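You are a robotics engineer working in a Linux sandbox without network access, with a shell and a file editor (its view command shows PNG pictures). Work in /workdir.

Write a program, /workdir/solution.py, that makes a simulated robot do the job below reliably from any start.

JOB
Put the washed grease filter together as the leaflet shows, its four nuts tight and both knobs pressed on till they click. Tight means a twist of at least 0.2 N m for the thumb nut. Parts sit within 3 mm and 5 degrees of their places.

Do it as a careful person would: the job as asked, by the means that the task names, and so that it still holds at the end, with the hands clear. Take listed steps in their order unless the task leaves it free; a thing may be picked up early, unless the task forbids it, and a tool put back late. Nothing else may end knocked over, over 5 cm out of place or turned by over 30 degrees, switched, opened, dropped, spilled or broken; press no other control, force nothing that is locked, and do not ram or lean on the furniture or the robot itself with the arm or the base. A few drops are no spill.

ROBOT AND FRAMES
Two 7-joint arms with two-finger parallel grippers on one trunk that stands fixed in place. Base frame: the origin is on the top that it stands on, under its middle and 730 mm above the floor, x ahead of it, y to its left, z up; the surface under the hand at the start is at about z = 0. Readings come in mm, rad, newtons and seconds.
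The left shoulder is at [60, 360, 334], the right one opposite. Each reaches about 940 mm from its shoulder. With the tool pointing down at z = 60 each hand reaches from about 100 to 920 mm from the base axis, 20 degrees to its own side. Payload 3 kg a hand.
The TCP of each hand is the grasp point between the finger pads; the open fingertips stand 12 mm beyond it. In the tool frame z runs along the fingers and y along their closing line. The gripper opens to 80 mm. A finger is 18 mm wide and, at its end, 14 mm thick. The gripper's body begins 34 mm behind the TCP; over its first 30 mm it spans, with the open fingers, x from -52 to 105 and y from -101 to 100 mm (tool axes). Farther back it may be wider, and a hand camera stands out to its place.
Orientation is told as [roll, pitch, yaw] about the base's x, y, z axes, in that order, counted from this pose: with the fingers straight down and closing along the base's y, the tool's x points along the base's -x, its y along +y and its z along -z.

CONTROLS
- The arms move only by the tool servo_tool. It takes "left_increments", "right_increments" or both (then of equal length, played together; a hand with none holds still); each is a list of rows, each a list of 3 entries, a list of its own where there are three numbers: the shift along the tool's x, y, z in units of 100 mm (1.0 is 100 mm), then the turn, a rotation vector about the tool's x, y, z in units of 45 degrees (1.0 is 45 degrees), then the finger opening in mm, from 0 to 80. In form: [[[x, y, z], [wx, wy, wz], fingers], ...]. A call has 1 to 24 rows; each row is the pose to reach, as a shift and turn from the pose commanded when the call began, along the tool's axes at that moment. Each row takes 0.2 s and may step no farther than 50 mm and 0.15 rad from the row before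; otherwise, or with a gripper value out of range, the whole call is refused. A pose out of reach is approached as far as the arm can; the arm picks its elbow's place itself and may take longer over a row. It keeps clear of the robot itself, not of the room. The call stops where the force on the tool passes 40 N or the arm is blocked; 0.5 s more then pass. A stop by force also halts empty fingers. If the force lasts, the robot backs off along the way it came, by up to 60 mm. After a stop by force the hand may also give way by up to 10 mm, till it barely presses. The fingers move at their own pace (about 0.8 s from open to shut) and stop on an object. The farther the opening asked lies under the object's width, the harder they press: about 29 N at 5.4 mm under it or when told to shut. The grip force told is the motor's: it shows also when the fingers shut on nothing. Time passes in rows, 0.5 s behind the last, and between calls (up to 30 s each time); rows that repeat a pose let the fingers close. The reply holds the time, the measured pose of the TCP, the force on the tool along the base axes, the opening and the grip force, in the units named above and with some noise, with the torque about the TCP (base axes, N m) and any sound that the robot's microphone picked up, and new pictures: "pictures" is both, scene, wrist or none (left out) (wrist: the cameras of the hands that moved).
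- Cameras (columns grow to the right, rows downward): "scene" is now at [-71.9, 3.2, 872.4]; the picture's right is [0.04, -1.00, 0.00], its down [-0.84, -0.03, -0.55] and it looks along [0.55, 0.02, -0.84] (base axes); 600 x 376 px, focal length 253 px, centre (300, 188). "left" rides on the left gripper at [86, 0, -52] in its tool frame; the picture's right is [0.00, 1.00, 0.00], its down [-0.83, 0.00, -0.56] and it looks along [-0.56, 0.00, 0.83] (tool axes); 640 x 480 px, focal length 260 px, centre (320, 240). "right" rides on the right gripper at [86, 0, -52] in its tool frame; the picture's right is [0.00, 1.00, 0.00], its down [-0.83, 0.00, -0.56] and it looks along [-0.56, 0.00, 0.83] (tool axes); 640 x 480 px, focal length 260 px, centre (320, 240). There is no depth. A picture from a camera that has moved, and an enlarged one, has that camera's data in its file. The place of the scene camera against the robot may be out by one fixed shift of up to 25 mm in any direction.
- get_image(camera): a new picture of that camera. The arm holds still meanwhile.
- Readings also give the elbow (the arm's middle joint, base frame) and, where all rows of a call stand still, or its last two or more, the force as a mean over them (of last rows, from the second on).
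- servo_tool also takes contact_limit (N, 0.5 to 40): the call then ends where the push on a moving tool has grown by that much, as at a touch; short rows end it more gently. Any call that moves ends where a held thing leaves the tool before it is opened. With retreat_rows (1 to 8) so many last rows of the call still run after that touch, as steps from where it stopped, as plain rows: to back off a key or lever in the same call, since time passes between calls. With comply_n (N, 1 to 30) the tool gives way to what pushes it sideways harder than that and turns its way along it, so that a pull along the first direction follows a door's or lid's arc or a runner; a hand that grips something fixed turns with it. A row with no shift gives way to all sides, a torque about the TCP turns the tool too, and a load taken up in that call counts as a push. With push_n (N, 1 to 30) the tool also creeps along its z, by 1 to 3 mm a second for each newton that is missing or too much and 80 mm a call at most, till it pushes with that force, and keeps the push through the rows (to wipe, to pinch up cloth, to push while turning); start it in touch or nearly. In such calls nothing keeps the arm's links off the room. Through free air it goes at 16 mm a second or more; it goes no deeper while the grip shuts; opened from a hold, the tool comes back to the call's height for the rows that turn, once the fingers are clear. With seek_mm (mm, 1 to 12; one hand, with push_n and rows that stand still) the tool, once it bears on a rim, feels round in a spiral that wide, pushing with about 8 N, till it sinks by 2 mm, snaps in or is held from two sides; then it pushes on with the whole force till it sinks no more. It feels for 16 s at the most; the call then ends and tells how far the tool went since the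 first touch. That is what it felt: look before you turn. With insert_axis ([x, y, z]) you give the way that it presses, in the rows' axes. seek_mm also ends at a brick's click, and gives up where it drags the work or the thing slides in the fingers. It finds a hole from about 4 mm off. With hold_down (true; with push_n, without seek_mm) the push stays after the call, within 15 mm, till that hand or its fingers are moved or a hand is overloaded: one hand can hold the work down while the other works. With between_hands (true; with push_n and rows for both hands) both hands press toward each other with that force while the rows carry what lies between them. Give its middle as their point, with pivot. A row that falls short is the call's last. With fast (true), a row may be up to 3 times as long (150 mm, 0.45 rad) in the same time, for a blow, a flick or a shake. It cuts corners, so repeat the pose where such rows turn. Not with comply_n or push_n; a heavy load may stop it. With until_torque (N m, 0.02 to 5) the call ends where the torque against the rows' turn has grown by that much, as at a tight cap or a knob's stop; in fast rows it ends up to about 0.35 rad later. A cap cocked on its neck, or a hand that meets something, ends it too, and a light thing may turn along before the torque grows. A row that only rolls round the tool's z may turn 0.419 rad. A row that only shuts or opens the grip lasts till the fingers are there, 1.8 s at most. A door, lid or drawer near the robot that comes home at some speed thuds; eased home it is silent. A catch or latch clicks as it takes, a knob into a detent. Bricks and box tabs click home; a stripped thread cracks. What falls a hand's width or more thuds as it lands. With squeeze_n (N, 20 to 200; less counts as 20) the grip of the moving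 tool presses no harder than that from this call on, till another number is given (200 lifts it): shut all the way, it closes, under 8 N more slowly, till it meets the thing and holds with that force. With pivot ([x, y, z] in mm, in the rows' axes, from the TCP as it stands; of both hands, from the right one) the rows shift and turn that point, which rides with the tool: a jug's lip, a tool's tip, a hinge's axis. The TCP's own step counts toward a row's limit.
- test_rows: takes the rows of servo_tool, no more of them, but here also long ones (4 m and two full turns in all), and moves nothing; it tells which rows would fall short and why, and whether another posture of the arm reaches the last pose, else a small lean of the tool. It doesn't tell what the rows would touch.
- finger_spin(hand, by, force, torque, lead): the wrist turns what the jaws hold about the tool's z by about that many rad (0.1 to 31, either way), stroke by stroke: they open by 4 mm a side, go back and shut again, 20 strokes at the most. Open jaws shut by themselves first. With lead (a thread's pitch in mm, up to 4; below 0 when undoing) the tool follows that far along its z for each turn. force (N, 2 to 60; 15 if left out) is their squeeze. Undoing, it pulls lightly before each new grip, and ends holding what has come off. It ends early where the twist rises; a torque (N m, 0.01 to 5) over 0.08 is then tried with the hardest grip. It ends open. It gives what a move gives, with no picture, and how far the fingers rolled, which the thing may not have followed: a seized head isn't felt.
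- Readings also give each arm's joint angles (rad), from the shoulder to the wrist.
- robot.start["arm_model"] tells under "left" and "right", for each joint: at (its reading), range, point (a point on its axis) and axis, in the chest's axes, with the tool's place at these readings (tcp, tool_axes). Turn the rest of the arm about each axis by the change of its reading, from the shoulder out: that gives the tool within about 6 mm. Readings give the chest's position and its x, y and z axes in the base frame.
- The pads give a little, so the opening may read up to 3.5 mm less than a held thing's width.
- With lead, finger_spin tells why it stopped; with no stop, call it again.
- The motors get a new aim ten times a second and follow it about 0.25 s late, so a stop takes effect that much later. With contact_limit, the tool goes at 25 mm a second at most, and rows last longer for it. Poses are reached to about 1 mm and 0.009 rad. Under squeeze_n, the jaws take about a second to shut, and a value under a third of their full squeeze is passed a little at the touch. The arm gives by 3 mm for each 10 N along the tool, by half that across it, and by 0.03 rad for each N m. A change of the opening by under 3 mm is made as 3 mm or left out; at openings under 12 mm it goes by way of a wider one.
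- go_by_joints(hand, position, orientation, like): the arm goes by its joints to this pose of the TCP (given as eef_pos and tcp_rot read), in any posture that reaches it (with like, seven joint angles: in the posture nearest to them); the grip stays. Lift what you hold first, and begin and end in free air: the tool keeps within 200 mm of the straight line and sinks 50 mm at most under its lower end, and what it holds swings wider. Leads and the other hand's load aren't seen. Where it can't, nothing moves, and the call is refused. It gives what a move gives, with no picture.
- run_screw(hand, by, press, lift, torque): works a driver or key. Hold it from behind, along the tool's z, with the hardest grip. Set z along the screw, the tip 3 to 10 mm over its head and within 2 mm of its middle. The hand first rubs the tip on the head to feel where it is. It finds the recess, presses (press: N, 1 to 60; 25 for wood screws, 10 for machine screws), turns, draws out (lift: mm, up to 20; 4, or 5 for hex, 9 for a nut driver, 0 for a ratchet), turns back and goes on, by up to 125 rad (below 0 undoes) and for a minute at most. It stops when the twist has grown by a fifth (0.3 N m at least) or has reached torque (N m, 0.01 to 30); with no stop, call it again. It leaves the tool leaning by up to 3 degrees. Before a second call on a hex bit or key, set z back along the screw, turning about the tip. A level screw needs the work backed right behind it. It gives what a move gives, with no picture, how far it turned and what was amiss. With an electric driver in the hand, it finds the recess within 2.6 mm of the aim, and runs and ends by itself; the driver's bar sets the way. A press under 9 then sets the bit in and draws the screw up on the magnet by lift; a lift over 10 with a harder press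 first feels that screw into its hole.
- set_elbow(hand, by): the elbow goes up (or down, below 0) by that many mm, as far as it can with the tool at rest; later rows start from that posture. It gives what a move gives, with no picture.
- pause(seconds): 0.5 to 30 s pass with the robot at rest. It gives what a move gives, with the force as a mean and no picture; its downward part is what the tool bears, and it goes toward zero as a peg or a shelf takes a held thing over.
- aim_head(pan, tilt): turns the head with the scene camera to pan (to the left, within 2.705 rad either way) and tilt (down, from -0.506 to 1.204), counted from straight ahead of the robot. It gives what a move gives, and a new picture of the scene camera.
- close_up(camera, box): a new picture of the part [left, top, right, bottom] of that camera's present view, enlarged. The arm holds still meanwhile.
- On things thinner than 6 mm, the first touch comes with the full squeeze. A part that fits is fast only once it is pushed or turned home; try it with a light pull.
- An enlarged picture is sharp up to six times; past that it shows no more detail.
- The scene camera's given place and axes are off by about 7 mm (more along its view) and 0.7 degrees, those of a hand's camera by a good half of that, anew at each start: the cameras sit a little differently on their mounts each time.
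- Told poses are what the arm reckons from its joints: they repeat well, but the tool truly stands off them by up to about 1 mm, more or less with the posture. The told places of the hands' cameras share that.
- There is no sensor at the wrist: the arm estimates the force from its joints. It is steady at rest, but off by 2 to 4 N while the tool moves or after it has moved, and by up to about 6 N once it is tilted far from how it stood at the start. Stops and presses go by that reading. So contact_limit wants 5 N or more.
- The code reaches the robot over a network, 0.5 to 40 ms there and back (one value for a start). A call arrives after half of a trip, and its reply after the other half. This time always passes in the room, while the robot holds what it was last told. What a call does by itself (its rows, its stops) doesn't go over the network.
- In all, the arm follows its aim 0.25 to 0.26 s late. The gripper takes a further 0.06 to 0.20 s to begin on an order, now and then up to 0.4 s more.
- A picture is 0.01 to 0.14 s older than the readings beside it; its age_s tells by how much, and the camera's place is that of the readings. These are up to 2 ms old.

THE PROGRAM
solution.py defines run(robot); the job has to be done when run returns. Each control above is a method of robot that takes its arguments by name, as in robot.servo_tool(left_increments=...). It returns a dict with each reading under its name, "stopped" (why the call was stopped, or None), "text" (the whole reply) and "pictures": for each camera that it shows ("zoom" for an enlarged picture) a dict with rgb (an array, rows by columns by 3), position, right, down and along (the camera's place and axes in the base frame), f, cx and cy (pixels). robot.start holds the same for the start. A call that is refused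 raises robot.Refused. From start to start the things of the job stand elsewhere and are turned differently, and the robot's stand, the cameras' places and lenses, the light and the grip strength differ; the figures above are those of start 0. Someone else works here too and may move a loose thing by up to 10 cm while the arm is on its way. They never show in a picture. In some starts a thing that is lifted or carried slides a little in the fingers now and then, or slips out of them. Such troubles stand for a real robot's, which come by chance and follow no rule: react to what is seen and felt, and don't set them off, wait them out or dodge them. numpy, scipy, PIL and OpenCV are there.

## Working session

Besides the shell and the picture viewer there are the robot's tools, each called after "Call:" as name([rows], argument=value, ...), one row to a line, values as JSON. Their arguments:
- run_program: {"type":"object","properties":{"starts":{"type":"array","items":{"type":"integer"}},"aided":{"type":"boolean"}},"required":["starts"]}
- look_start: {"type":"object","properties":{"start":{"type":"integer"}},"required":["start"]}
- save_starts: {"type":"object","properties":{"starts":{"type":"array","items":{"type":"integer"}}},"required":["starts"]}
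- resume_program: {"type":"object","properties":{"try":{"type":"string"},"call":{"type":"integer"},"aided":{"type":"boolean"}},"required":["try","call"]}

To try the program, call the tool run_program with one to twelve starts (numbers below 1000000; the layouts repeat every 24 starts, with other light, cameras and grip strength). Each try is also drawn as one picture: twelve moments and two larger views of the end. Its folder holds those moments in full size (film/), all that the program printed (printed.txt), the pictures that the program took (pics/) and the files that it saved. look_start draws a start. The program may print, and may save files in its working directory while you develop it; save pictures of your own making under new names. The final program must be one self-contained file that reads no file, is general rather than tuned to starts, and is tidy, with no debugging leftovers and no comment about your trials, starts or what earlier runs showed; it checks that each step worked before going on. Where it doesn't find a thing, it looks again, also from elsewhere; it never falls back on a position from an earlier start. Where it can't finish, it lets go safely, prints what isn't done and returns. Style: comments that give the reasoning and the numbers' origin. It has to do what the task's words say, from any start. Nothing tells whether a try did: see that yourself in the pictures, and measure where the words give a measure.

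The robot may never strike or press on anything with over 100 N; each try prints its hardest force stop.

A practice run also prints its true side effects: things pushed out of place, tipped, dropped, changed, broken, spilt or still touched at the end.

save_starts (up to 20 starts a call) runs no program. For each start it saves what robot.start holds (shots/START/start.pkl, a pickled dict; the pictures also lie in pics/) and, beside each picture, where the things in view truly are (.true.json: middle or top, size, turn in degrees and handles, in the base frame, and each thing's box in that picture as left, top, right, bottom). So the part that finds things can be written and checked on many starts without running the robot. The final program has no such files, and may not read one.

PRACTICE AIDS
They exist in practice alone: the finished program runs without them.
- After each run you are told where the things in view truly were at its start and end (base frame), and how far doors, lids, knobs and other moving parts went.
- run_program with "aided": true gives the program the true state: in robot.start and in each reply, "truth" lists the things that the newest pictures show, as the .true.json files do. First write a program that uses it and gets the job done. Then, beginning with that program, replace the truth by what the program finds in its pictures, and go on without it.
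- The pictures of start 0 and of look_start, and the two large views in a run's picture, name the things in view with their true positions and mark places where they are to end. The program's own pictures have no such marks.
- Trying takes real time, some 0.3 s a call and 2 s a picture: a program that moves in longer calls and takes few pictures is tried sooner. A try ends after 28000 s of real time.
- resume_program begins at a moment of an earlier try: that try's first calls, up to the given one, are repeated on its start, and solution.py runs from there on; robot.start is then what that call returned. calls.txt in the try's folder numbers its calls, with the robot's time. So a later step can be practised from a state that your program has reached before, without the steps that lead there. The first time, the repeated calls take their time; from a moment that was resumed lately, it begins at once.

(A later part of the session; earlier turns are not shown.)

```bash
cd /workdir && wc -l src/*.py && cat src/10_head.py && cat src/70_job.py
```

```text
    92 src/10_head.py
   270 src/20_shapes.py
   167 src/30_vision.py
   443 src/40_find.py
   297 src/50_arm.py
   292 src/60_plan.py
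   681 src/70_job.py
  2242 total
"""Put the grease filter together as its leaflet shows.

The leaflet's order: five short baffles, open side up, between the teeth of the lower ledges;
four long baffles, open side down, over the teeth of the upper ledges; two clamp bars over the
studs; four thumb nuts, collar down; two knobs on the bars' pins.

Every part is found by fitting its edges to pictures of the hand cameras. The fits leave about
1 mm of play, so a held part and the frame are measured together, by the same camera, just
before the part goes in: what is wrong with that camera's place then drops out.

Units are mm, rad and N. A pose is a 4 x 4 matrix, in the base frame unless said otherwise.
"""
import functools
import heapq
import itertools

import cv2
import numpy as np
from scipy.optimize import linprog
from scipy.spatial.transform import Rotation

X, Y, Z = np.eye(3)


class Miss(Exception):
    """A step didn't work. The job looks again and tries anew."""


class Lost(Exception):
    """A part can't be found or brought to its place, so the job can't go on."""


# ---------------------------------------------------------------------------------- poses

def pose(axes=np.eye(3), place=(0, 0, 0)):
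    matrix = np.eye(4)
    matrix[:3, :3] = axes
    matrix[:3, 3] = place
    return matrix


def shift(x=0.0, y=0.0, z=0.0):
    return pose(place=(x, y, z))


def turn(vector):
    return pose(Rotation.from_rotvec(vector).as_matrix())


def turn_of(matrix):
    return Rotation.from_matrix(matrix[:3, :3]).as_rotvec()


def inverse(matrix):
    return pose(matrix[:3, :3].T, -matrix[:3, 3] @ matrix[:3, :3])


def apply(matrix, points):
    return np.asarray(points, float) @ matrix[:3, :3].T + matrix[:3, 3]


def length(vector):
    return float(np.linalg.norm(vector))


def unit(vector):
    return vector / np.maximum(np.linalg.norm(vector, axis=-1, keepdims=True), 1e-9)


def angle_between(a, b):
    return float(np.arccos(np.clip(unit(a) @ unit(b), -1, 1)))


def swing(a, b):
    """The smallest turn that takes direction a to direction b."""
    axis = np.cross(a, b)
    return turn((unit(axis) if length(axis) > 1e-9 else X) * angle_between(a, b))


def heading(vector):
    return float(np.arctan2(vector[1], vector[0]))


def wrap(angle):
    return (angle + np.pi) % (2 * np.pi) - np.pi


def turned_about(matrix, point, change):
    """The pose after a turn, given in the base's axes, about a point."""
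    return shift(*point) @ change @ shift(*-np.asarray(point)) @ matrix


# ------------------------------------------------------------------- moving about and looking

CLEAR_HEIGHT = MAT_TOP + BAR_TOP + 24 + 8      # 8 mm over the knobs of the finished filter
TOUCH = 7.0                                    # N; the force reading wanders by up to 4
BRUSH = 12.0                                   # N; more than a part meets that only rubs


def corners(shape, place):
    low, high = shape.points.min(axis=0), shape.points.max(axis=0)
    return apply(place, [(x, y, z) for x in (low[0], high[0]) for y in (low[1], high[1])
                         for z in (low[2], high[2])])


def unhindered(reply):
    if reply["stopped"]:
        raise Miss(reply["stopped"])


class Worker:
    """Both arms at the bench: gets them about, and keeps what is known up to date."""

    def __init__(self, robot):
        latest = dict(robot.start)
        self.right, self.left = self.arms = [Arm(robot, side, latest) for side in ("right", "left")]
        self.bench = Bench()
        self.refuted = []          # things that looked like parts from afar, but not close up
        self.missing = None        # the shape of a part that has gone astray, and its last pose

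    def other(self, arm):
        return self.left if arm is self.right else self.right

    def raised(self, arm, tool):
        """The pose, higher if need be, so that hand and load pass over everything."""
        lowest = min(apply(place, shape.points)[:, 2].min() for shape, place in arm.bodies(tool))
        return shift(z=max(0, CLEAR_HEIGHT - lowest)) @ tool

    def rise(self, arm):
        """Up over everything. Where that leads outward, the first 30 mm still go straight."""
        top = self.raised(arm, arm.aim)
        if arm.eased(top) is not top and top[2, 3] > arm.aim[2, 3] + 30:
            unhindered(arm.move_by(30 * Z))
        if not np.allclose(arm.eased(top), arm.aim, atol=0.01):
            unhindered(arm.fly(arm.eased(top)))

    def route(self, arm, start, end):
        """Stations from one pose to another: straight, or round the leaflet."""
        leaflet = self.bench.leaflet
        if leaflet is None:
            return [end]

        def berth(stations):
            return min(separation(shape, place, LEAFLET, leaflet)
                       for a, b in zip([start] + stations, stations)
                       for tool in arm.path(a, b) for shape, place in arm.bodies(tool))

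        routes = [[end]] + [[shift(max(0, leaflet[0, 3] + ahead - tool[0, 3])) @ tool
                             for tool in (start, end)] + [end] for ahead in (100, 160, 220)]
        return max(routes, key=lambda stations: min(berth(stations), 20))

    def cross(self, arm, target):
        """Up, across and down to a pose in free air. Tells whether the arm got there."""
        self.rise(arm)
        for station in self.route(arm, arm.aim, arm.eased(self.raised(arm, target))) + [target]:
            if not np.allclose(station, arm.aim, atol=0.01):
                unhindered(arm.fly(station))
        return arm.error(target) < 8

    def untwist(self, arm):
        """By its joints the tool may sink 50 mm and stray, so it first rises over the height
        of the leaflet. A flipped wrist only gets there with the fingers pointing outward."""
        place, yaw = arm.shoulder + (560, 0, 10), heading(-arm.tool[:3, 0])
        ways = [tool_at(place)] + [shift(*place) @ turn(-lean * Y) @ tool_at((0, 0, 0), yaw)
                                   for lean in (0, 0.3, 0.6, 0.9)]
        self.cross(arm, next(filter(arm.reaches, ways), ways[-1]))
        if arm.tool[2, 3] > 2 * CLEAR_HEIGHT:
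            arm.untwist(place)

    def go(self, arm, target):
        """Go to a pose in free air, in a better posture if need be."""
        if arm.twisted and not arm.load and length(target[:3, 3] - arm.aim[:3, 3]) > 100:
            self.untwist(arm)
        if not self.cross(arm, target):
            self.untwist(arm)
            if not self.cross(arm, target):
                raise Miss("a pose was out of reach")

    def travel(self, arm, target):
        """Go to a pose, or near it, after the other arm has made way."""
        other = self.other(arm)
        if length(other.aim[:3, 3] - target[:3, 3]) < 400 or other.aim[1, 3] * other.sign < 200:
            self.park(other)
        self.go(arm, arm.eased(target))

    def park(self, arm):
        """Out beside the mat, clear of the other arm and of its views."""
        self.go(arm, tool_at((560, 620 * arm.sign, 300)))

    def overview(self, arm, x, y, z):
        """A wide view from a station. Pitched by 0.3 rad, the camera looks nearly straight
        down, and the open fingers stay at the picture's edge."""
        arm.opening = 80.0
        self.travel(arm, tool_at((x, y, z), 0, 0.3))
        view = arm.look_wide()
        if not arm.calibrated:
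            mount = find_mount(View(view.picture), arm.tool, arm.gap)
            if mount is not None:
                arm.mount, arm.calibrated, view.mount = mount, True, mount
        return view

    def survey(self):
        """Find frame, mat, leaflet and parts. As a rule one view from each side shows all."""
        views = []
        for arm, x, y in ((self.right, 500, -330), (self.left, 500, 230), (self.right, 450, -50),
                          (self.left, 600, 50), (self.right, 400, -250), (self.left, 400, 300)):
            views.append(self.overview(arm, x, y, 410))
            if len(views) > 1 and self.note_furnishings(views):
                break
        else:
            raise Miss("frame, mat or leaflet wasn't found")
        self.bench.loose = [part for part in self.bench.loose if part.fallen and part.misses < 3]
        for view in views:
            self.note_parts(view)

    def note_furnishings(self, views):
        """Find frame, mat and leaflet in some views. Tells whether all are known."""
        bench = self.bench
        frames = list(filter(None, (find_frame(view, bench) for view in views)))
        if not frames:
            return False
        bench.frame = self.fit_frame(views, max(frames, key=lambda fit: fit.score).place).place
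        if bench.mat is None:
            mat = find_mat(views, bench.frame)
            bench.mat = mat and mat.place
        if bench.mat is not None:
            nearest = sorted(views, key=lambda view: abs(view.eye[1] - bench.frame[1, 3]))
            leaflet = find_leaflet(nearest, bench.mat)
            bench.leaflet = leaflet.place if leaflet else bench.leaflet
        return bench.leaflet is not None

    def fit_frame(self, views, guess, others=()):
        """The frame stands level on the mat; only the arm's own errors make it seem not to. It
        may have been nudged, so after a poor fit it is sought to all sides. Another place has
        to be clearly better, though."""
        level, fits = shift(*guess[:2, 3], MAT_TOP) @ turn(heading(guess[:3, 0]) * Z), []
        for x, y in itertools.product((0, -5, 5), repeat=2):
            start = shift(x, y) @ level
            fits.append(Fit(FRAME, start, views, (3, 2, 1.2, 0.8, 0.6),
                            (4, 4, 1, 0.004, 0.004, 0.02), self.bench.seated(start) + list(others)))
            if fits[0].support > 0.65:
                break
        return max(fits, key=lambda fit: fit.score + 10 * (fit is fits[0]))

    def note_parts(self, view):
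        """Add what a view shows to the loose parts. Of two at one place, the surer one stays."""
        bench = self.bench
        screens = [(FRAME_BLOCK, bench.frame), (LEAFLET, bench.leaflet)] + bench.seated(bench.frame)
        for found in find_parts(view, bench.mat, screens):
            rivals = [part for part in bench.loose if overlap(found, part)]
            found.merit /= 1 + sum(part.shape is found.shape and overlap(found, part)
                                   for part in self.refuted)
            if all(found.merit > part.merit for part in rivals):
                bench.loose = [part for part in bench.loose if part not in rivals] + [found]
        # More of a kind than there are seats for can't be: the least sure ones are mistakes.
        bench.loose.sort(key=lambda part: -part.merit)
        bench.loose = [part for i, part in enumerate(bench.loose)
                       if sum(better.shape is part.shape for better in bench.loose[:i])
                       < bench.wanted(part.shape)]
        log("parts", " ".join("%s%.1f(%d %d)" % (p.shape.name[0], p.merit, *p.middle[:2]) for p in bench.loose))

    def search(self, shape, last):
        """Look from three sides for a part that has fallen or been moved. Tells if it's found."""
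        point = apply(last, shape.middle)
        x, y = np.clip(point[0], 450, 660), point[1]
        arm, views = self.left if y > 0 else self.right, []
        arm.opening = 80.0
        for dx, dy in ((-30, 70), (70, 0), (-30, -70)):
            self.travel(arm, tool_at((x + dx, y + dy, 260), 0, 0.3))
            views.append(arm.look(np.array([[*point[:2], RIM]]), 120 + shape.size[0] / 2))
        fit = find_fallen(views, shape, last, self.bench.things() + [(MAT, self.bench.mat)])
        dump("search", views=views, shape=shape, point=last, things=self.bench.things() + [(MAT, self.bench.mat)])
        for view in views: keep(view, [(shape, fit.place)] if fit else [])
        if fit:
            self.bench.loose = [part for part in self.bench.loose
                                if part.merit > 0.45 or not overlap(fit, part)]
            self.bench.loose.append(Part(shape, fit.place, 1.0, fallen=True))
        return bool(fit)

    def find(self, seat):
        """The part to take for a seat: first one that may lie in the way, else the nearest.
        If none is surely known, look from more stations."""
        bench = self.bench
        goal = (bench.frame @ seat.place)[:3, 3]
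        # Over the mat: both halves, the middle, the far edge, both ends, the near edge.
        stations = [apply(bench.mat, (x, y, 0)) for x, y in (
            (0, -300), (0, 300), (60, 0), (130, -250), (130, 250), (0, -520), (0, 520),
            (-130, -300), (-130, 300))]
        nooks = ([bench.mat @ shift(y=y) for y in (-480, 480, -240, 240)]
                 + [bench.frame @ shift(x) for x in (-80, 80)])
        while True:
            best = max((part for part in bench.loose if part.shape is seat.shape), default=None,
                       key=lambda part: min(part.merit, 0.5) + 0.5 * part.fallen
                       - length(part.middle - goal) / 5e3 - 0.1 * part.misses)
            if best and (best.merit > 0.35 or not nooks):
                return best
            if stations:
                x, y, _ = stations.pop(0)
                self.note_parts(self.overview(self.left if y > 0 else self.right, x, y, 320))
            elif nooks:
                self.search(seat.shape, nooks.pop())
            else:
                raise Lost(f"no {seat.shape.name} can be found")

    def inspect(self, arm, part, roughly):
        """Fit a loose part anew in a close view. If it isn't there, it is struck off."""
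        bench, shape = self.bench, part.shape
        view = arm.look(corners(shape, part.place), 25 if roughly else 12)
        guesses = [part.place]
        if roughly and not part.fallen:
            guesses = [shift(x, y) @ way for way in ways_to_lie(shape, part.place, bench.mat)
                       for x in (-6, 0, 6) for y in (-6, 0, 6)]
        fit = best_fit(shape, guesses, [view], (3, 2, 1.5) if roughly else (1.5,), (1.2, 0.8, 0.6),
                       others=bench.things(part), **resting(shape, part.place))
        log("inspect", shape.name, round(fit.support, 2), show(fit.place), "was", show(part.place))
        keep(view, [(shape, fit.place)])
        if fit.support < (0.35 if part.fallen else 0.5):
            bench.loose.remove(part)
            self.refuted.append(part)
            self.missing = shape, part.place
            raise Miss(f"a {shape.name} doesn't lie as it was thought to")
        part.place, part.merit = fit.place, max(part.merit, fit.support)
        if shape is BAR:
            part.place = along_bar(fit.place, [view], bench.things(part))
        if shape in ROUND and abs(fit.place[2, 2]) > 0.99:      # the fit's tilt is just noise
            part.place = turned_about(fit.place, fit.middle,
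                                      swing(fit.place[:3, 2], np.sign(fit.place[2, 2]) * Z))
< truncated lines 336-506 >
...             raise

    def hand_over(self, giver):
        """Turn a baffle or bar the right way up. Gives the arm that holds it in the end."""
        taker = self.other(giver)
        self.park(taker)
        offer, grip = plan_handover(self.bench, giver, taker)
        self.go(giver, offer)
        self.inspect_load(giver)
        tool = giver.tool @ giver.held @ grip.tool
        taker.opening = grip.opening
        self.go(taker, tool @ shift(z=-60))
        if self.lower(taker, 60 * tool[:3, 2]) < 4:
            taker.grip(0, squeeze_n=200)
        log("handover", show(offer @ DOWN), show(tool @ DOWN), show(inverse(tool) @ taker.tool), taker.gap, taker.read("wrist_force"), giver.read("joint angles"), taker.read("joint angles"))
        taker.load, taker.grasp, taker.held = giver.load, grip, grip.squared
        keeper, leaver = (taker, giver) if taker.holds else (giver, taker)
        leaver.grip(60)
        leaver.load = None
        unhindered(leaver.move(leaver.aim @ shift(z=-80)))
        self.park(leaver)
        return keeper

    def lay_aside(self, arm):
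        """Set the load down on the mat; the last 14 mm go by touch."""
        part = arm.load
        tool = plan_aside(self.bench, arm)
        log("aside", show(tool @ DOWN), "part", show(tool @ arm.held))
        self.travel(arm, shift(z=14) @ tool)
        arm.settle(shift(z=14) @ tool)
        self.lower(arm, -14 * Z)
        if not arm.holds:
            raise Miss(f"the {part.shape.name} has left the fingers")
        self.bench.loose.append(Part(part.shape, arm.tool @ arm.held, 1.0))
        arm.grip(arm.grasp.opening)
        arm.load = None

    # -- putting in

    def holding(self, arm, place):
        """The tool's pose that holds the load at a pose given in the frame's axes."""
        return self.bench.frame @ place @ inverse(arm.held)

    def astray(self, arm, way):
        """The load's pose in the axes of its seat."""
        return inverse(self.bench.frame @ way) @ arm.tool @ arm.held

    def line_up(self, arm, way, entry):
        """Go to where the load is about to meet the frame, and measure there once more."""
        seated = shift(z=2.5) @ self.holding(arm, way)     # the load's height is known that well
        if crowding(self.bench, arm, arm.grasp.release, seated) == np.inf:
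            raise Miss(f"the {arm.load.shape.name} has slid too far in the fingers")
        unhindered(arm.move(self.holding(arm, entry), 6.0, contact_limit=BRUSH))
        if arm.load.shape in (SHORT, LONG):
            self.inspect_frame(arm)
        else:                      # too little of the frame shows from here
            self.inspect_load(arm)
        if arm.error(self.holding(arm, entry)) > 3:
            unhindered(arm.move(self.holding(arm, entry)))
        arm.settle(self.holding(arm, entry))

    def lay_baffle(self, arm, seat, way):
        """A baffle has about a millimetre of play along its length, and the motors aim no finer
        than that. So the end under the camera goes in first, slanting and short of its wall;
        it slides up to the wall, and then the other end comes down."""
        toward, half = np.sign(arm.held[0, 0]), seat.shape.size[0] / 2
        inside = (UPPER_LEDGE if seat.shape is SHORT else RIM) - seat.place[2, 3] - 4

        def slanted(slant, short_by, height):
            return way @ turned_about(shift(-toward * short_by, 0, height),
                                      (toward * half, 0, height), turn(toward * slant * Y))

        entry = slanted(0.1, 1.5, seat.lead_in + 3)
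        # It ends 0.3 mm against the wall and 1 mm down, which the arm's give takes up.
        stages = [slanted(0.1, 1.5, z) for z in np.linspace(seat.lead_in + 1, inside, 7)]
        stages += [slanted(0.1, -0.3, inside)] * 2
        stages += [slanted(0.1 * part, -0.3, inside * part) for part in np.linspace(1, 0, 7)[1:]]
        stages += [slanted(0, 0, -1)]
        self.travel(arm, self.raised(arm, self.holding(arm, entry)))
        self.inspect_frame(arm)
        for _ in range(3):
            self.line_up(arm, way, entry)
            offset = arm.aim @ inverse(self.holding(arm, entry))
            reply = arm.follow([offset @ self.holding(arm, stage) for stage in stages],
                               contact_limit=BRUSH)
            if reply["stopped"] and self.astray(arm, way)[2, 3] < 8:
                self.push(arm, 6, comply_n=3)          # it is in, but rubs on a wall
            self.inspect_frame(arm)
            log("seated", reply["stopped"], arm.read("wrist_force"), show(self.astray(arm, way)))
            # Caught on a ledge or tooth, an end would be 8 mm up at least.
            if apply(self.astray(arm, way), [half * X, -half * X])[:, 2].max() < 5.5:
                return
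            unhindered(arm.move_by(20 * Z, 10.0))
        raise Miss(f"the {seat.shape.name} doesn't go in")

    def push(self, arm, force, **options):
        """Press along the tool for a second (five rows), or as long as a search takes."""
        reply = arm.call("servo_tool", **arm.rows([arm.aim] * 5), push_n=force, **options)
        arm.aim = arm.tool
        log("push", force, options, reply["stopped"], reply.get("heard"), reply.get(f"the {arm.side} tool went since the first touch"))
        return reply

    def is_over(self, arm, seat):
        """Whether the bar, nut or knob in hand has sunk over its studs or pin. Beside its stud
        a nut can still sink by the 5 mm of its collar."""
        ends = np.array([X, -X]) * STUD_X * (seat.shape is BAR)
        sunk = seat.lead_in - apply(self.astray(arm, seat.place), ends)[:, 2].max()
        return sunk > (7 if seat.shape is NUT else 4.5)

    def is_on(self, arm, seat):
        """Whether a nut or knob was taken right at its seat. It may be fast there already, and
        lifting it would then lift the frame."""
        return (seat.shape in ROUND and length(self.astray(arm, seat.place)[:2, 3]) < 6
                and self.is_over(arm, seat))

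    def put_over(self, arm, seat, way):
        """Lower a bar, nut or knob over its studs or pin till it bears. Gives its height."""
        if self.is_on(arm, seat):
            return self.astray(arm, way)[2, 3]
        entry = shift(z=seat.lead_in + 4) @ way
        for along in (0, 4, -4):   # the frame's ends show little, so it may be off lengthwise
            above = self.raised(arm, self.holding(arm, entry))
            if seat.shape is BAR:  # from here the camera sees the farther studs past the bar
                above = shift(*(self.bench.frame - above)[:2, 3] / 2, 25) @ above @ shift(-70)
            self.travel(arm, above)
            self.inspect_frame(arm)
            self.travel(arm, self.raised(arm, self.holding(arm, entry)))
            self.line_up(arm, way, shift(along) @ entry)
            self.lower(arm, -(seat.lead_in + 5) * Z)
            log("lowered", arm.read("wrist_force"), show(self.astray(arm, way)))
            if not self.is_over(arm, seat):
                self.push(arm, 8, seek_mm=4 if seat.shape is BAR else 3)
            if seat.shape is BAR and self.astray(arm, way)[2, 3] > 3:
                self.push(arm, 10, comply_n=3)         # it rubs on the studs
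                self.inspect_load(arm)                 # or has turned, with one end caught
            log("over", self.is_over(arm, seat), show(self.astray(arm, way)))
            if self.is_over(arm, seat):
                return self.astray(arm, way)[2, 3]
            self.lift(arm)
        raise Miss(f"the {seat.shape.name} doesn't go on")

    def screw_nut(self, arm, seat, way):
        """The nut slips 10 mm over the stud before it meets the thread."""
        height = self.put_over(arm, seat, way)
        # Pads that took the nut squarely tell its axis better than the camera does.
        axis = apply(arm.tool @ arm.held, NUT.size[2] * Z)
        if length(axis[:2] - arm.tool[:2, 3]) < 2.5:
            axis[:2] = arm.tool[:2, 3]
        self.let_go(arm)
        unhindered(arm.move(tool_at(axis, heading(-arm.tool[:3, 0]))))
        self.tighten(arm, axis, height)

    def tighten(self, arm, axis, height):
        """Turn the nut down, stroke by stroke. The grip is light at first, so that it slips
        before it harms the thread. The twist that the moving arm reckons can rise by itself, so a
        stop counts only at a stroke's very start, or once the thread is used up. The nut is tight
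        after two such stops if the last came at once, else after three. Not every stroke on a
        tight nut is stopped, since a weak grip slips at about that twist."""
        first, last = self.sweep(arm, axis - height * Z)
        lowest, opening = axis[2] - height + 0.5, NUT.size[0] + 8
        turns, stops, arm.opening = 0.0, 0, opening
        # Strokes for well over twice the turns, since light ones may slip.
        for _ in range(int(2.5 * THREAD_TURNS * 2 * np.pi / (first - last))):
            firm = turns * THREAD_PITCH > height - 3
            unhindered(arm.roll(axis, first, 0))
            arm.grip(0, squeeze_n=40 if firm else 20)
            if abs(arm.gap - NUT.size[0]) > 3.5:
                raise Miss("the thumb nut isn't between the fingers")
            sink = min(axis[2] - lowest, THREAD_PITCH * (first - last) / (2 * np.pi))
            reply = arm.roll(axis, last, sink, until_torque=TWIST)
            stroke = first - arm.lean_and_twist(arm.tool)[1]
            turns += stroke / (2 * np.pi)
            # The arm gives by 0.15 mm for each newton sideways, which tells of an axis that is off.
            force = np.array(arm.read("wrist_force")) * (1, 1, 0)
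            log("stroke", turns, firm, "turned %.2f" % stroke, arm.gap, arm.read("wrist_force"), arm.tool[:3, 3], reply["stopped"])
            axis = np.r_[axis[:2], max(arm.tool[2, 3], lowest)] + 0.12 * force * (length(force) > 5)
            arm.grip(opening, squeeze_n=200)
            if firm and "torque grew" in (reply["stopped"] or ""):
                at_once = stroke < 0.8         # the arm runs on by 0.5 rad after a stop
                stops += at_once or turns > THREAD_TURNS - 0.1
                if stops >= (2 if at_once else 3):
                    break
        if not stops:
            raise Miss("the thumb nut doesn't come tight")
        print(f"A thumb nut is tight: {turns:.1f} turns, {stops} stops at {TWIST} N m.")

    def sweep(self, arm, place):
        """The longest run of twists in which the hand is free at a place: from and to. The
        shoulder turns along with the hand, which may cost up to half of that run."""
        runs = [[]]
        for twist in np.linspace(2.6, -2.6, 27):
            tool = tool_at(place, arm.mid_yaw(place) + twist)
            if separation(make_hand(40.0), tool, LEAFLET, self.bench.leaflet) > 6:
                runs[-1].append((twist, tool))
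            else:
                runs.append([])
        run = max(runs, key=len)
        if len(run) < 5:
            raise Miss("there is no room to turn the thumb nut")
        twists, tools = zip(*run)
        turns = np.array(arm.shoulder_turns(arm.tour(tools[:1]) + list(tools))[-len(run):])
        log("sweep", np.round(turns[::3], 1))
        return np.array(twists)[turns <= max(SHOULDER_TURN, np.median(turns))][[0, -1]]

    def press_knob(self, arm, seat, way):
        """The knob slips over the pin till 1 mm is left, and snaps home under a firm push."""
        self.put_over(arm, seat, way)
        if self.push(arm, FIRM, comply_n=3).get("heard"):
            return
        # The pads may have slid along the knob. Shut fingertips on its top can't.
        self.let_go(arm)
        top = apply(self.bench.frame @ way, KNOB.size[2] * Z)
        unhindered(arm.move(tool_at(top + 20 * Z, heading(-arm.tool[:3, 0]))))
        arm.grip(0)
        self.lower(arm, -12 * Z)
        seat.doubtful = not self.push(arm, FIRM).get("heard")
        if seat.doubtful:
            print("A knob was pressed on twice, but no click was heard.")

    def confirm(self, arm, seat, way):
        """Let go, and see that the part sits where it should. One view can't tell an end that
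        is raised from one that is nearer, so there are two, 70 mm apart across the part, and
        more if those leave a doubt."""
        if arm.load:
            self.let_go(arm)
        unhindered(arm.move_by(50 * Z))
        views, above = [arm.look_all()], arm.aim
        inward = np.sign(apply(inverse(above), self.bench.frame[:3, 3])[1]) or 1
        for step in ((0, 70 * inward, -60), (-70, 0, -100), (0, -50 * inward, -80)):
            self.travel(arm, above @ shift(*step))
            views.append(arm.look_all())
            if self.sits(seat.shape, way, views[-2:]):
                seat.filled, self.missing = True, None
                return
        raise Miss(f"the {seat.shape.name} doesn't sit in its place")

    def sits(self, shape, way, views):
        """Whether some views show a part at its seat. What the fits are off by is allowed for:
        a part that is caught on something is at least 8 mm too high, and a nut or knob at the
        right height can't be beside its stud or pin by less than 11 mm."""
        bench = self.bench
        frame = self.fit_frame(views, bench.frame, [(shape, bench.frame @ way)])
        if frame.support < 0.35:
            return False
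        bench.frame = frame.place
        goal, ends = bench.frame @ way, shape.size[0] / 2 * np.array([X, -X])
        guesses = [shift(z=z) @ goal for z in (0, 4, 8, 16)]
        if shape in ROUND:
            guesses += [shift(x, y) @ goal for x in (-4, 0, 4) for y in (-4, 0, 4) if x or y]
        else:                      # either end may be caught
            guesses += [goal @ turned_about(np.eye(4), end, turn(z / (2 * end[0]) * Y))
                        for end in ends for z in (8, 16, 25)]
        fit = best_fit(shape, guesses, views, (2, 1.5), (1, 0.7, 0.5),
                       slack=(1.5, 1.5, 2, 0.02, 0.02, 0.02), others=bench.things())
        log("confirm", shape.name, round(fit.support, 2), show(inverse(goal) @ fit.place), "frame", frame.support)
        for view in views: keep(view, [(shape, fit.place)])
        off = np.abs(apply(inverse(goal) @ fit.place, ends) - ends)
        allowed = (7, 7, 4.5) if shape in ROUND else (4.5, 3, 4.5)
        return fit.support > 0.35 and (off < allowed).all()


def run(robot):
    """Do the job. However it ends, empty both hands and move them clear."""
    job = Job(robot)
    try:
        job.work()
    except Lost as reason:
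        print(f"Giving up: {reason}.")
    for arm in job.arms:
        try:
            job.free_hand(arm)
            job.park(arm)
        except Miss as miss:
            print(f"While clearing away: {miss}.")
    undone = [seat.shape.name for seat in job.bench.seats if seat.doubtful or not seat.filled]
    print("Not done: " + ", ".join(undone) + "." if undone else "The filter is together.")
```

```bash
cd /workdir && sed -n 238,420p src/70_job.py
```

```text
        """Fit the held part anew. The pads leave it free to slide and turn in their plane."""
        shape, tool = arm.load.shape, arm.tool
        if not arm.holds:
            raise Miss(f"the {shape.name} has left the fingers")
        if shape in ROUND or view is None:
            view = arm.look(corners(shape, tool @ arm.held), 8)
        options = dict(slack=(6, 1, 1.5, 0.02, 0.1, 0.02), axes=tool[:3, :3])
        guesses = [tool @ shift(x, 0, z) @ arm.held for x in (0, -4, 4) for z in (0, 4)]
        fit = best_fit(shape, guesses, [view], (2.5, 1.5), (1, 0.7, 0.5), **options)
        if fit.support < 0.55:
            slid = [tool @ shift(x, 0, z) @ turn(pitch * Y) @ arm.held for x in range(-15, 16, 5)
                    for z in (-4, 0, 4, 8) for pitch in (0, -0.15, 0.15, -0.4, 0.4)]
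            fit = best_fit(shape, [fit.place] + slid, [view], (3, 2, 1.5), (1, 0.7, 0.5), **options)
        if shape is BAR:
            pin = apply(fit.place, [PIN_TOP * Z, BAR_THICKNESS * Z])
            fit.place = along_bar(fit.place, [arm.look(pin, 14)])
        log("load", round(fit.support, 2), show(inverse(tool) @ fit.place @ inverse(arm.held)), "in hand", show(inverse(tool) @ fit.place @ DOWN)[:16], "gap", arm.gap)
        keep(view, [(shape, fit.place)])
        if fit.support < 0.3:
            raise Miss(f"the {shape.name} doesn't show in the fingers")
        arm.held = inverse(tool) @ fit.place

    def inspect_frame(self, arm):
        """Fit the frame, and the load if there is one, in the same view."""
        view = arm.look_all()
        if arm.load:
            self.inspect_load(arm, view)
        fit = self.fit_frame([view], self.bench.frame, arm.bodies(arm.tool)[1:])
        log("frame", round(fit.support, 2), len(fit.points), show(inverse(self.bench.frame) @ fit.place), "q3", arm.read("joint angles")[2], "sag", round(arm.elbow(arm.wrist(arm.tool))[2] - arm.read("elbow")[2]))
        keep(view, [(FRAME, fit.place)])
        if fit.support < 0.35:
            raise Miss("the frame isn't where it was")
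        self.bench.frame = fit.place
        return view


# ------------------------------------------------------------------------------------ job

THREAD_PITCH, THREAD_TURNS = 1.0, 6            # the turns from where the nut first bears
TWIST = 0.3                        # N m: the 0.2 asked for, and what the reading may be off
FIRM = 30.0                        # N: what the stiffest push fits take


class Job(Worker):
    def work(self):
        """Fill the seats in their order, each one before the next is begun."""
        for seat in self.bench.seats:
            rounds = 0
            while not seat.filled:
                rounds += 1
                if rounds > 12:    # a nut on its head takes three; the rest is for mishaps
                    raise Lost(f"a {seat.shape.name} doesn't get to its place")
                try:
                    if self.bench.leaflet is None:
                        self.survey()
                    self.fill(seat)
                except Miss as miss:
                    print(f"Trying again: {miss}.")
                    self.recover(seat)

    def fill(self, seat):
        """Bring a part to a seat, or else lay it down so that it can be brought there next."""
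        part = self.find(seat)
        arm, direct = self.pick(part, seat)
        if not direct or (part.fallen and not self.is_on(arm, seat)):
            self.lift(arm)
        if not direct:
            if part.shape not in ROUND and arm.held[2, 2] > -0.7:
                arm = self.hand_over(arm)
            self.lay_aside(arm)
            self.park(arm)         # or the robot would say that the other arm can't get there
            return
        way = best_seating(self.bench, arm, seat, arm.grasp)[1]
        {SHORT: self.lay_baffle, LONG: self.lay_baffle, BAR: self.put_over, NUT: self.screw_nut,
         KNOB: self.press_knob}[seat.shape](arm, seat, way)
        self.confirm(arm, seat, way)

    def recover(self, seat):
        """Empty the hands. Look for what has gone astray, or else at everything afresh. A part
        that is still unaccounted for may lie in the frame, in the way of the next."""
        bench = self.bench
        for _ in range(2):
            try:
                for arm in self.arms:
                    self.free_hand(arm)
                if not (self.missing and self.search(*self.missing)):
                    self.survey()
                self.missing = None
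                if sum(part.shape is seat.shape for part in bench.loose) < bench.wanted(seat.shape):
                    self.search(seat.shape, bench.frame @ seat.place)
                return
            except Miss as miss:
                print(f"While starting over: {miss}.")

    def free_hand(self, arm):
        """Set down whatever a hand still holds."""
        arm.aim = arm.tool
        try:
            if arm.holds:
                self.lift(arm)
                self.lay_aside(arm)
        finally:
            if arm.holds:          # no better place was found, so set it down where it is
                self.lower(arm, -arm.tool[2, 3] * Z)
            if arm.load:
                self.let_go(arm)

    def lower(self, arm, vector):
        """Move gently, till a touch at the latest. Tells how much of the way was left."""
        goal = arm.tool[:3, 3] + vector
        arm.move_by(vector, 2.0, contact_limit=TOUCH)
        return float((goal - arm.tool[:3, 3]) @ unit(vector))

    def let_go(self, arm):
        """Open the fingers. The part counts as astray till it is seen again."""
        self.missing = arm.load.shape, arm.tool @ arm.held
        arm.grip(arm.grasp.release)
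        arm.load = None

    # -- taking up and laying aside

    def pick(self, part, seat):
        """Take a part up. Gives the arm, and whether it can go straight to the seat."""
        bench = self.bench
        part.misses += 1
        try:
            arm, grip, _ = plan_pick(bench, self.arms, part, seat)
            above = shift(z=95) @ part.place @ grip.tool
        except Miss:               # a close look may yet show a way
            arm = min(self.arms, key=lambda arm: abs(length(part.middle - arm.shoulder) - 550))
            above = tool_at(part.middle + (40, 0, 170), 0, 0.3)
        arm.opening = 60.0
        self.travel(arm, above)
        self.inspect(arm, part, roughly=True)
        arm, grip, direct = plan_pick(bench, self.arms, part, seat)
        log("pick", arm.side, direct, show(grip.tool @ DOWN), grip.opening)
        tool = part.place @ grip.tool
        if arm.error(shift(z=45) @ tool) > 70:
            self.travel(arm, shift(z=80) @ tool)
        arm.opening = grip.opening
        unhindered(arm.move(tool @ shift(z=-45)))
        before = part.middle
        self.inspect(arm, part, roughly=False)
        if part.shape in ROUND:    # its turn about its own axis is of no account
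            tool = shift(*part.middle - before) @ tool
        else:
            tool = part.place @ grip.tool
        unhindered(arm.move(tool @ shift(z=-24)))
        arm.settle(tool @ shift(z=-24))
        if self.lower(arm, 24 * tool[:3, 2]) > 4:      # less may be fingertips on the mat
            raise Miss(f"the fingers met something on their way to a {part.shape.name}")
        arm.grip(0, squeeze_n=200)
        log("shut", arm.gap, arm.read("grasp_force"), show(inverse(tool) @ arm.tool))
        arm.load, arm.grasp = part, grip
        arm.held = grip.squared if arm.gap < grip.width + 1 else inverse(grip.tool)
        bench.loose.remove(part)
        if not arm.holds:
            raise Miss(f"the fingers didn't close on the {part.shape.name}")
        return arm, direct

    def lift(self, arm):
        """Up with a load that may be caught on something. It then turns in the pads and hangs
        lower, so it is measured before it goes sideways."""
        self.rise(arm)
        try:
            self.inspect_load(arm)
        except Miss:
            if not arm.holds:
                raise

    def hand_over(self, giver):
        """Turn a baffle or bar the right way up. Gives the arm that holds it in the end."""
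        taker = self.other(giver)
        self.park(taker)
        offer, grip = plan_handover(self.bench, giver, taker)
        self.go(giver, offer)
        self.inspect_load(giver)
        tool = giver.tool @ giver.held @ grip.tool
        taker.opening = grip.opening
        self.go(taker, tool @ shift(z=-60))
        if self.lower(taker, 60 * tool[:3, 2]) < 4:
            taker.grip(0, squeeze_n=200)
        log("handover", show(offer @ DOWN), show(tool @ DOWN), show(inverse(tool) @ taker.tool), taker.gap, taker.read("wrist_force"), giver.read("joint angles"), taker.read("joint angles"))
```

```bash
cd /workdir && cat src/60_plan.py
```

```text
# ------------------------------------------------------- what lies where, and how to take it

class Seat:
    """A place that a part has to end in, in the frame's axes."""

    def __init__(self, shape, x, y, z, first_touch):
        self.shape, self.filled = shape, False
        self.doubtful = False                  # the part is there, but not known to be fast
        self.place = shift(x, y, z) @ turn(np.pi / 2 * Z * (shape in (SHORT, LONG)))
        self.lead_in = first_touch - z         # how far over its seat the part meets the frame


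def make_seats():
    """In the leaflet's order. Outer baffles come first, while the fingers have room there."""
    seats = [Seat(SHORT, PITCH * k, 0, LOWER_LEDGE, UPPER_LEDGE + 9) for k in (-2, 2, -1, 1, 0)]
    seats += [Seat(LONG, PITCH * k, 0, UPPER_LEDGE, RIM) for k in (-1.5, 1.5, -0.5, 0.5)]
    seats += [Seat(BAR, 0, y, RIM, STUD_TOP) for y in (STUD_Y, -STUD_Y)]
    seats += [Seat(NUT, x, y, BAR_TOP, STUD_TOP) for y in (STUD_Y, -STUD_Y)
              for x in (STUD_X, -STUD_X)]
    return seats + [Seat(KNOB, 0, y, BAR_TOP, RIM + PIN_TOP) for y in (STUD_Y, -STUD_Y)]


class Bench:
    """What is known of the things on the table."""

    def __init__(self):
        self.frame = self.mat = self.leaflet = None
        self.seats, self.loose = make_seats(), []

    def seated(self, frame):
        return [(seat.shape, frame @ seat.place) for seat in self.seats if seat.filled]

    def wanted(self, shape):
        return sum(seat.shape is shape and not seat.filled for seat in self.seats)

    def things(self, but=None):
        """Shape and pose of everything that stands on mat or table."""
        return ([(FRAME, self.frame), (LEAFLET, self.leaflet)] + self.seated(self.frame)
                + [(part.shape, part.place) for part in self.loose if part is not but])

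    def over_ground(self, shape, place):
        """The gap under a body. The mat is taken 3 mm wider, since it is known no better."""
        points = apply(place, shape.points)
        return float((points[:, 2] - ground_at(self.mat, points, 3.0)).min())

    def room(self, shape, place, but=None):
        """The free room round a body, up to 100 mm. The leaflet is known least well, so the
        gap to it counts half."""
        room = 100.0
        for other, at in self.things(but):
            if other is LEAFLET:
                room = min(room, separation(shape, place, other, at) / 2)
            elif length(at[:2, 3] - place[:2, 3]) < 250 + other.points.max():
                room = min(room, separation(shape, place, other, at))
        return room


class Grip:
    """A way to hold a part: the tool's pose in the part's axes, the width between the pads,
    and the play left on each side of it as the fingers come down. A part that is taken askew
    spreads the pads more, unless they square it up. Costs only rank the ways; one unit weighs
    about as much as a millimetre less of room."""

    def __init__(self, tool, width, play, cost):
        self.tool, self.width, self.cost = tool, width, cost + 0.7 * (7 - play)
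        self.opening, self.release = width + 2 * play, width + 6
        self.squared, self.spread = inverse(tool), 0.0


def steel_grips(shape):
    """Across the width, or on one wall of a short baffle, since the outer slots leave no room
    for a finger. The fingertips, 12 mm beyond the TCP, come as deep as they can: to some 3 mm
    over the mat or the channel's floor. Off its middle a part may turn in the pads."""
    holds = {SHORT: [(0, 15, BAFFLE_WIDTH, 0)] + [(y, 17, SHEET, 3) for y in (-17, 17)],
             LONG: [(0, 15, BAFFLE_WIDTH, 0)], BAR: [(0, 14.5, BAR_WIDTH, 0)]}[shape]
    return [Grip(tool_at((x, y, z + higher), yaw, pitch), width, play,
                 cost + abs(x) * shape.size[0] / 1e3 + 2 * higher + 20 * abs(pitch))
            for y, z, width, cost in holds for x in (0, -16, 16, -32, 32, -48, 48)
            for higher in (0, 2, 4) for play in (7, 4.5, 3) for yaw in (0, np.pi)
            for pitch in (0, -0.25, 0.25) if z + higher < shape.size[2] + 8.5]


def tumbled_grips(part):
    """Grips on a baffle or bar that lies on its back or side, or leans on something. The hand
    may stand 0.3 rad rolled against it, since the pads then still meet the same two faces.
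    A little off its middle leaves room for the other hand."""
    shape, grips = part.shape, []
    for quarter in range(4):
        face = shift(*shape.middle) @ turn(quarter * np.pi / 2 * X)
        width, depth = np.roll(shape.size[1:], quarter)
        if (part.place @ face)[2, 2] < 0.55:
            continue
        for x, higher, play, yaw, pitch, roll in itertools.product(
                (0, -16, 16, -32, 32, -48, 48), (0, 3), (7, 3.5), (0, np.pi), (0, -0.25, 0.25),
                (0, -0.3, 0.3)):
            square = face @ tool_at((x, 0, 14.5 + higher - depth / 2), yaw, pitch)
            grip = Grip(turned_about(square, shape.middle, turn(roll * X)), width, play,
                        4 + abs(abs(x) - 16) / 8 + 2 * higher + 20 * abs(pitch) + 20 * abs(roll))
            grip.squared, grip.spread = inverse(square), depth * abs(roll)
            grip.opening += grip.spread
            grips.append(grip)
    return grips


def round_grips(shape):
    """Across the head and along the axis, as a nut or knob is put on."""
    return [Grip(tool_at(shape.middle + 4 * Z, yaw), shape.size[0], play, 0)
            for yaw in np.arange(24) * np.pi / 12 for play in (7, 4)]


def leaning_grips(part, bench):
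    """Grips across the head of a nut or knob, with the tool leaning. It leans as far toward
    the part's top as the ground allows; leaning back the other way then turns the part by some
    80 degrees, from its head to its side or from its side to its foot."""
    axis, width = part.place[:3, 2], part.shape.size[0]
    yaws = (np.arange(16) * np.pi / 8 if abs(axis[2]) > 0.9
            else heading(axis) + np.array([0, np.pi]))
    grips = []
    for yaw in yaws:
        for pitch in np.radians(np.arange(-35, 51, 5)):
            tool = tool_at(part.middle, yaw, pitch) @ shift(z=-3)
            tool = shift(z=max(0, 2 - bench.over_ground(make_hand(width + 14), tool))) @ tool
            x, _, z = apply(inverse(tool), part.middle)
            if abs(x) < 8.5 and z < 11:                     # still between the pads
                cost = 20 * angle_between(-tool[:3, 2], axis) + np.hypot(x, z) / 2
                grips += [Grip(inverse(part.place) @ tool, width, play, cost) for play in (7, 4)]
    return grips


def crowding(bench, arm, opening, tool, but=None):
    """What it costs to stand at a pose, for want of room or reach; inf where it can't be.
    1 mm of room is needed and 6 mm are plenty. The ground's height is known best, so a third
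    of that does there; the arm's links, taken as 70 mm in radius, want ten times as much."""
    hand, strain = make_hand(opening), arm.strain(tool)
    if strain > 1:
        return np.inf
    links = LEAFLET.distance(apply(inverse(bench.leaflet), arm.spine(tool))) - 70
    room = min(3 * bench.over_ground(hand, tool), links / 10)
    if room < 1:
        return np.inf
    room = min(room, bench.room(hand, tool, but))
    if room < 1:
        return np.inf
    strain = max(strain, arm.strain(shift(z=60) @ tool))       # it has to rise from there
    return 1.5 * max(0, 6 - room) + 30 * max(0, strain - 0.85) + 3 * strain


def best_seating(bench, arm, seat, grip):
    """The cost of the best way to stand at a seat with this grip, and the part's pose in the
    frame's axes. A round part may go on at any turn, the others either way round."""
    count = 12 if seat.shape in ROUND else 2
    ways = [seat.place @ turn(2 * np.pi * k / count * Z) for k in range(count)]
    return min(((crowding(bench, arm, grip.release, bench.frame @ way @ grip.tool), way)
                for way in ways), key=lambda option: option[0])


def in_reach(options):
    """The first of some options (arm, tool, ...) that the robot says it reaches, or None. If it
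    would turn the shoulder too far, the next thirty are searched for a better one. Where a lean
    has been refused twice, the rest with that lean aren't asked about."""
    best, least_turn, patience, refused = None, np.inf, 30, []
    for option in options:
        arm, tool = option[:2]
        if sum(other is arm and length(axis - tool[:3, 2]) < 0.05 for other, axis in refused) > 1:
            continue
        way = arm.eased(shift(z=90) @ tool), tool
        shoulder_turn = max(arm.shoulder_turns(arm.tour(way, 60.0, 0.2))[-3:])
        if shoulder_turn < least_turn:
            if arm.reaches(*way):
                best, least_turn = option, shoulder_turn
            else:
                refused.append((arm, tool[:3, 2]))
        patience -= best is not None
        if least_turn < SHOULDER_TURN or not patience or len(refused) == 40:
            break
    return best


def ranked_grips(bench, arms, part, grips, seat):
    """Arm, tool pose and grip for all ways to take a part (and to bring it to a seat, if one
    is given), the cheapest first. Dear ones are only worked out if they are asked for."""
    queue = []
    for arm in arms:
        # A round part turns freely at its seat, so all its grips fare alike there.
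        alike = best_seating(bench, arm, seat, grips[0])[0] if seat and part.shape in ROUND else 0
        for grip in grips:
            tool = part.place @ grip.tool
            # Little turning from where the hand is saves time and keeps plans steady.
            cost = (grip.cost + 0.6 * length(turn_of(inverse(arm.aim) @ tool))
                    + 2 * (length(arm.aim[:2, 3] - tool[:2, 3]) > 80))
            queue.append((cost + alike, len(queue), False, arm, tool, grip))
    heapq.heapify(queue)
    while queue and queue[0][0] < np.inf:
        cost, number, checked, arm, tool, grip = heapq.heappop(queue)
        if checked:
            yield arm, tool, grip
            continue
        cost += crowding(bench, arm, grip.opening, tool, part)
        if seat and part.shape not in ROUND and cost < np.inf:
            cost += best_seating(bench, arm, seat, grip)[0]
        heapq.heappush(queue, (cost, number, True, arm, tool, grip))


def plan_pick(bench, arms, part, seat):
    """An arm and a grip for a part, and whether they take it straight to its seat. If nothing
    does, because it lies the wrong way up, too tightly or too far off, it is laid down first."""
    grips = round_grips(part.shape) if part.shape in ROUND else steel_grips(part.shape)
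    direct = part.place[2, 2] > 0.9 and in_reach(ranked_grips(bench, arms, part, grips, seat))
    if not direct:
        grips = leaning_grips(part, bench) if part.shape in ROUND else grips + tumbled_grips(part)
    option = direct or in_reach(ranked_grips(bench, arms, part, grips, None))
    if not option:
        raise Miss(f"no way to take a {part.shape.name}")
    return option[0], option[2], bool(direct)


def plan_handover(bench, giver, taker):
    """The giver's pose and the taker's grip that turn a baffle or bar the right way up. The
    hands lean toward each other, with the part lengthwise between them, over the mat beside
    the frame. Their fingers, 21 mm wide, take it 36 mm apart."""
    shape, x = giver.load.shape, inverse(giver.held)[0, 3]
    place = min(apply(bench.mat, [(0, -250, 190), (0, 250, 190)]), key=lambda place: abs(place[1]))
    half_turn = angle_between(giver.held[:3, 2], -Z) / 2
    for more, yaw, takers_yaw in itertools.product((0, -0.4, 0.4), (0, np.pi), (0, np.pi)):
        offer = shift(*place) @ turn(-giver.sign * (half_turn + more) * X) @ tool_at((0, 0, 0), yaw)
        grip = Grip(tool_at((x - np.copysign(36, x), 0, 14.5), takers_yaw), shape.size[1], 7, 0)
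        tool = offer @ giver.held @ grip.tool
        if (tool[1, 2] * giver.sign > 0.3 and giver.reaches(offer)
                and taker.reaches(tool @ shift(z=-60), tool)):
            return offer, grip
    raise Miss(f"no way to turn a {shape.name} over")


def ways_to_set_down(arm):
    """Leans of the tool that bring its load onto the mat, each with the load's tilt. First come
    those that leave it level or upright. A nut or knob that would topple from there (at about
    0.6 rad) is better laid flat on its side."""
    shape, hand, ways = arm.load.shape, make_hand(arm.grasp.opening), []
    for pitch in np.radians(np.arange(-35, 51, 5)):
        tool = tool_at((0, 0, 0), 0, pitch)
        place = tool @ arm.held
        part_low = apply(place, shape.points)[:, 2].min()
        low = min(part_low, apply(tool, hand.points)[:, 2].min() - 1.5)
        tilt = angle_between(place[:3, 2], Z) if shape in ROUND else abs(place[2, 0])
        cost = min(tilt, 0.6 + abs(tilt - np.pi / 2) / 2) + 0.04 * (part_low - low)
        ways.append((cost, tilt, shift(z=MAT_TOP - low) @ tool))
    return [way[1:] for way in sorted(ways, key=lambda way: way[0])]


def plan_aside(bench, arm):
    """A tool pose that sets the load down on free mat, if possible where both arms can take it
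    well. The place that it came from is no good."""
    shape, held, opening = arm.load.shape, arm.held, arm.grasp.opening

    def merit(spot):
        free = clearance(spot + 25 * Z, bench.things() + [(FRAME_BLOCK, bench.frame)])
        return (min(free, 90) - 0.2 * np.hypot(spot[0] - 470, spot[1])
                - 30 * (length((spot - arm.load.middle)[:2]) < 30))

    def is_easy(tool):
        return arm.bend(tool) > 0.15 and crowding(bench, arm, opening, tool) < 7

    def is_free(place):
        return (ground_at(bench.mat, apply(place, shape.points), -10).all()
                and bench.over_ground(shape, place) < 8 and bench.room(shape, place) > 25)

    def options(ways, choosy):
        for tilt, leaning in ways:
            # From its side a part is taken next with the hand leaning far toward its top.
            lying = Part(shape, shift(*bench.mat[:2, 3]) @ leaning @ held, 1.0)
            retakes = leaning_grips(lying, bench) if shape in ROUND and tilt > 0.5 else []
            retakes = sorted(retakes, key=lambda grip: grip.cost)[:6]
            for spot in spots[:30]:
                tools = [shift(*spot) @ turn(k * np.pi / 6 * Z) @ leaning for k in range(12)]
                for tool in sorted(tools, key=arm.strain):
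                    if choosy:
                        good = is_easy(tool) and (not retakes or any(
                            is_easy(tool @ held @ grip.tool) for grip in retakes))
                    else:
                        good = crowding(bench, arm, opening, tool) < np.inf
                    if good and is_free(tool @ held):
                        yield arm, tool

    spots = sorted((apply(bench.mat, (x, y, 0)) * (1, 1, 0) for x in range(-140, 141, 35)
                    for y in range(-420, 421, 35)), key=merit, reverse=True)
    ways = ways_to_set_down(arm)
    option = in_reach(options(ways[:4], True)) or in_reach(options(ways, False))
    if not option:
        raise Miss(f"no room to lay a {shape.name} down")
    return option[1]
```

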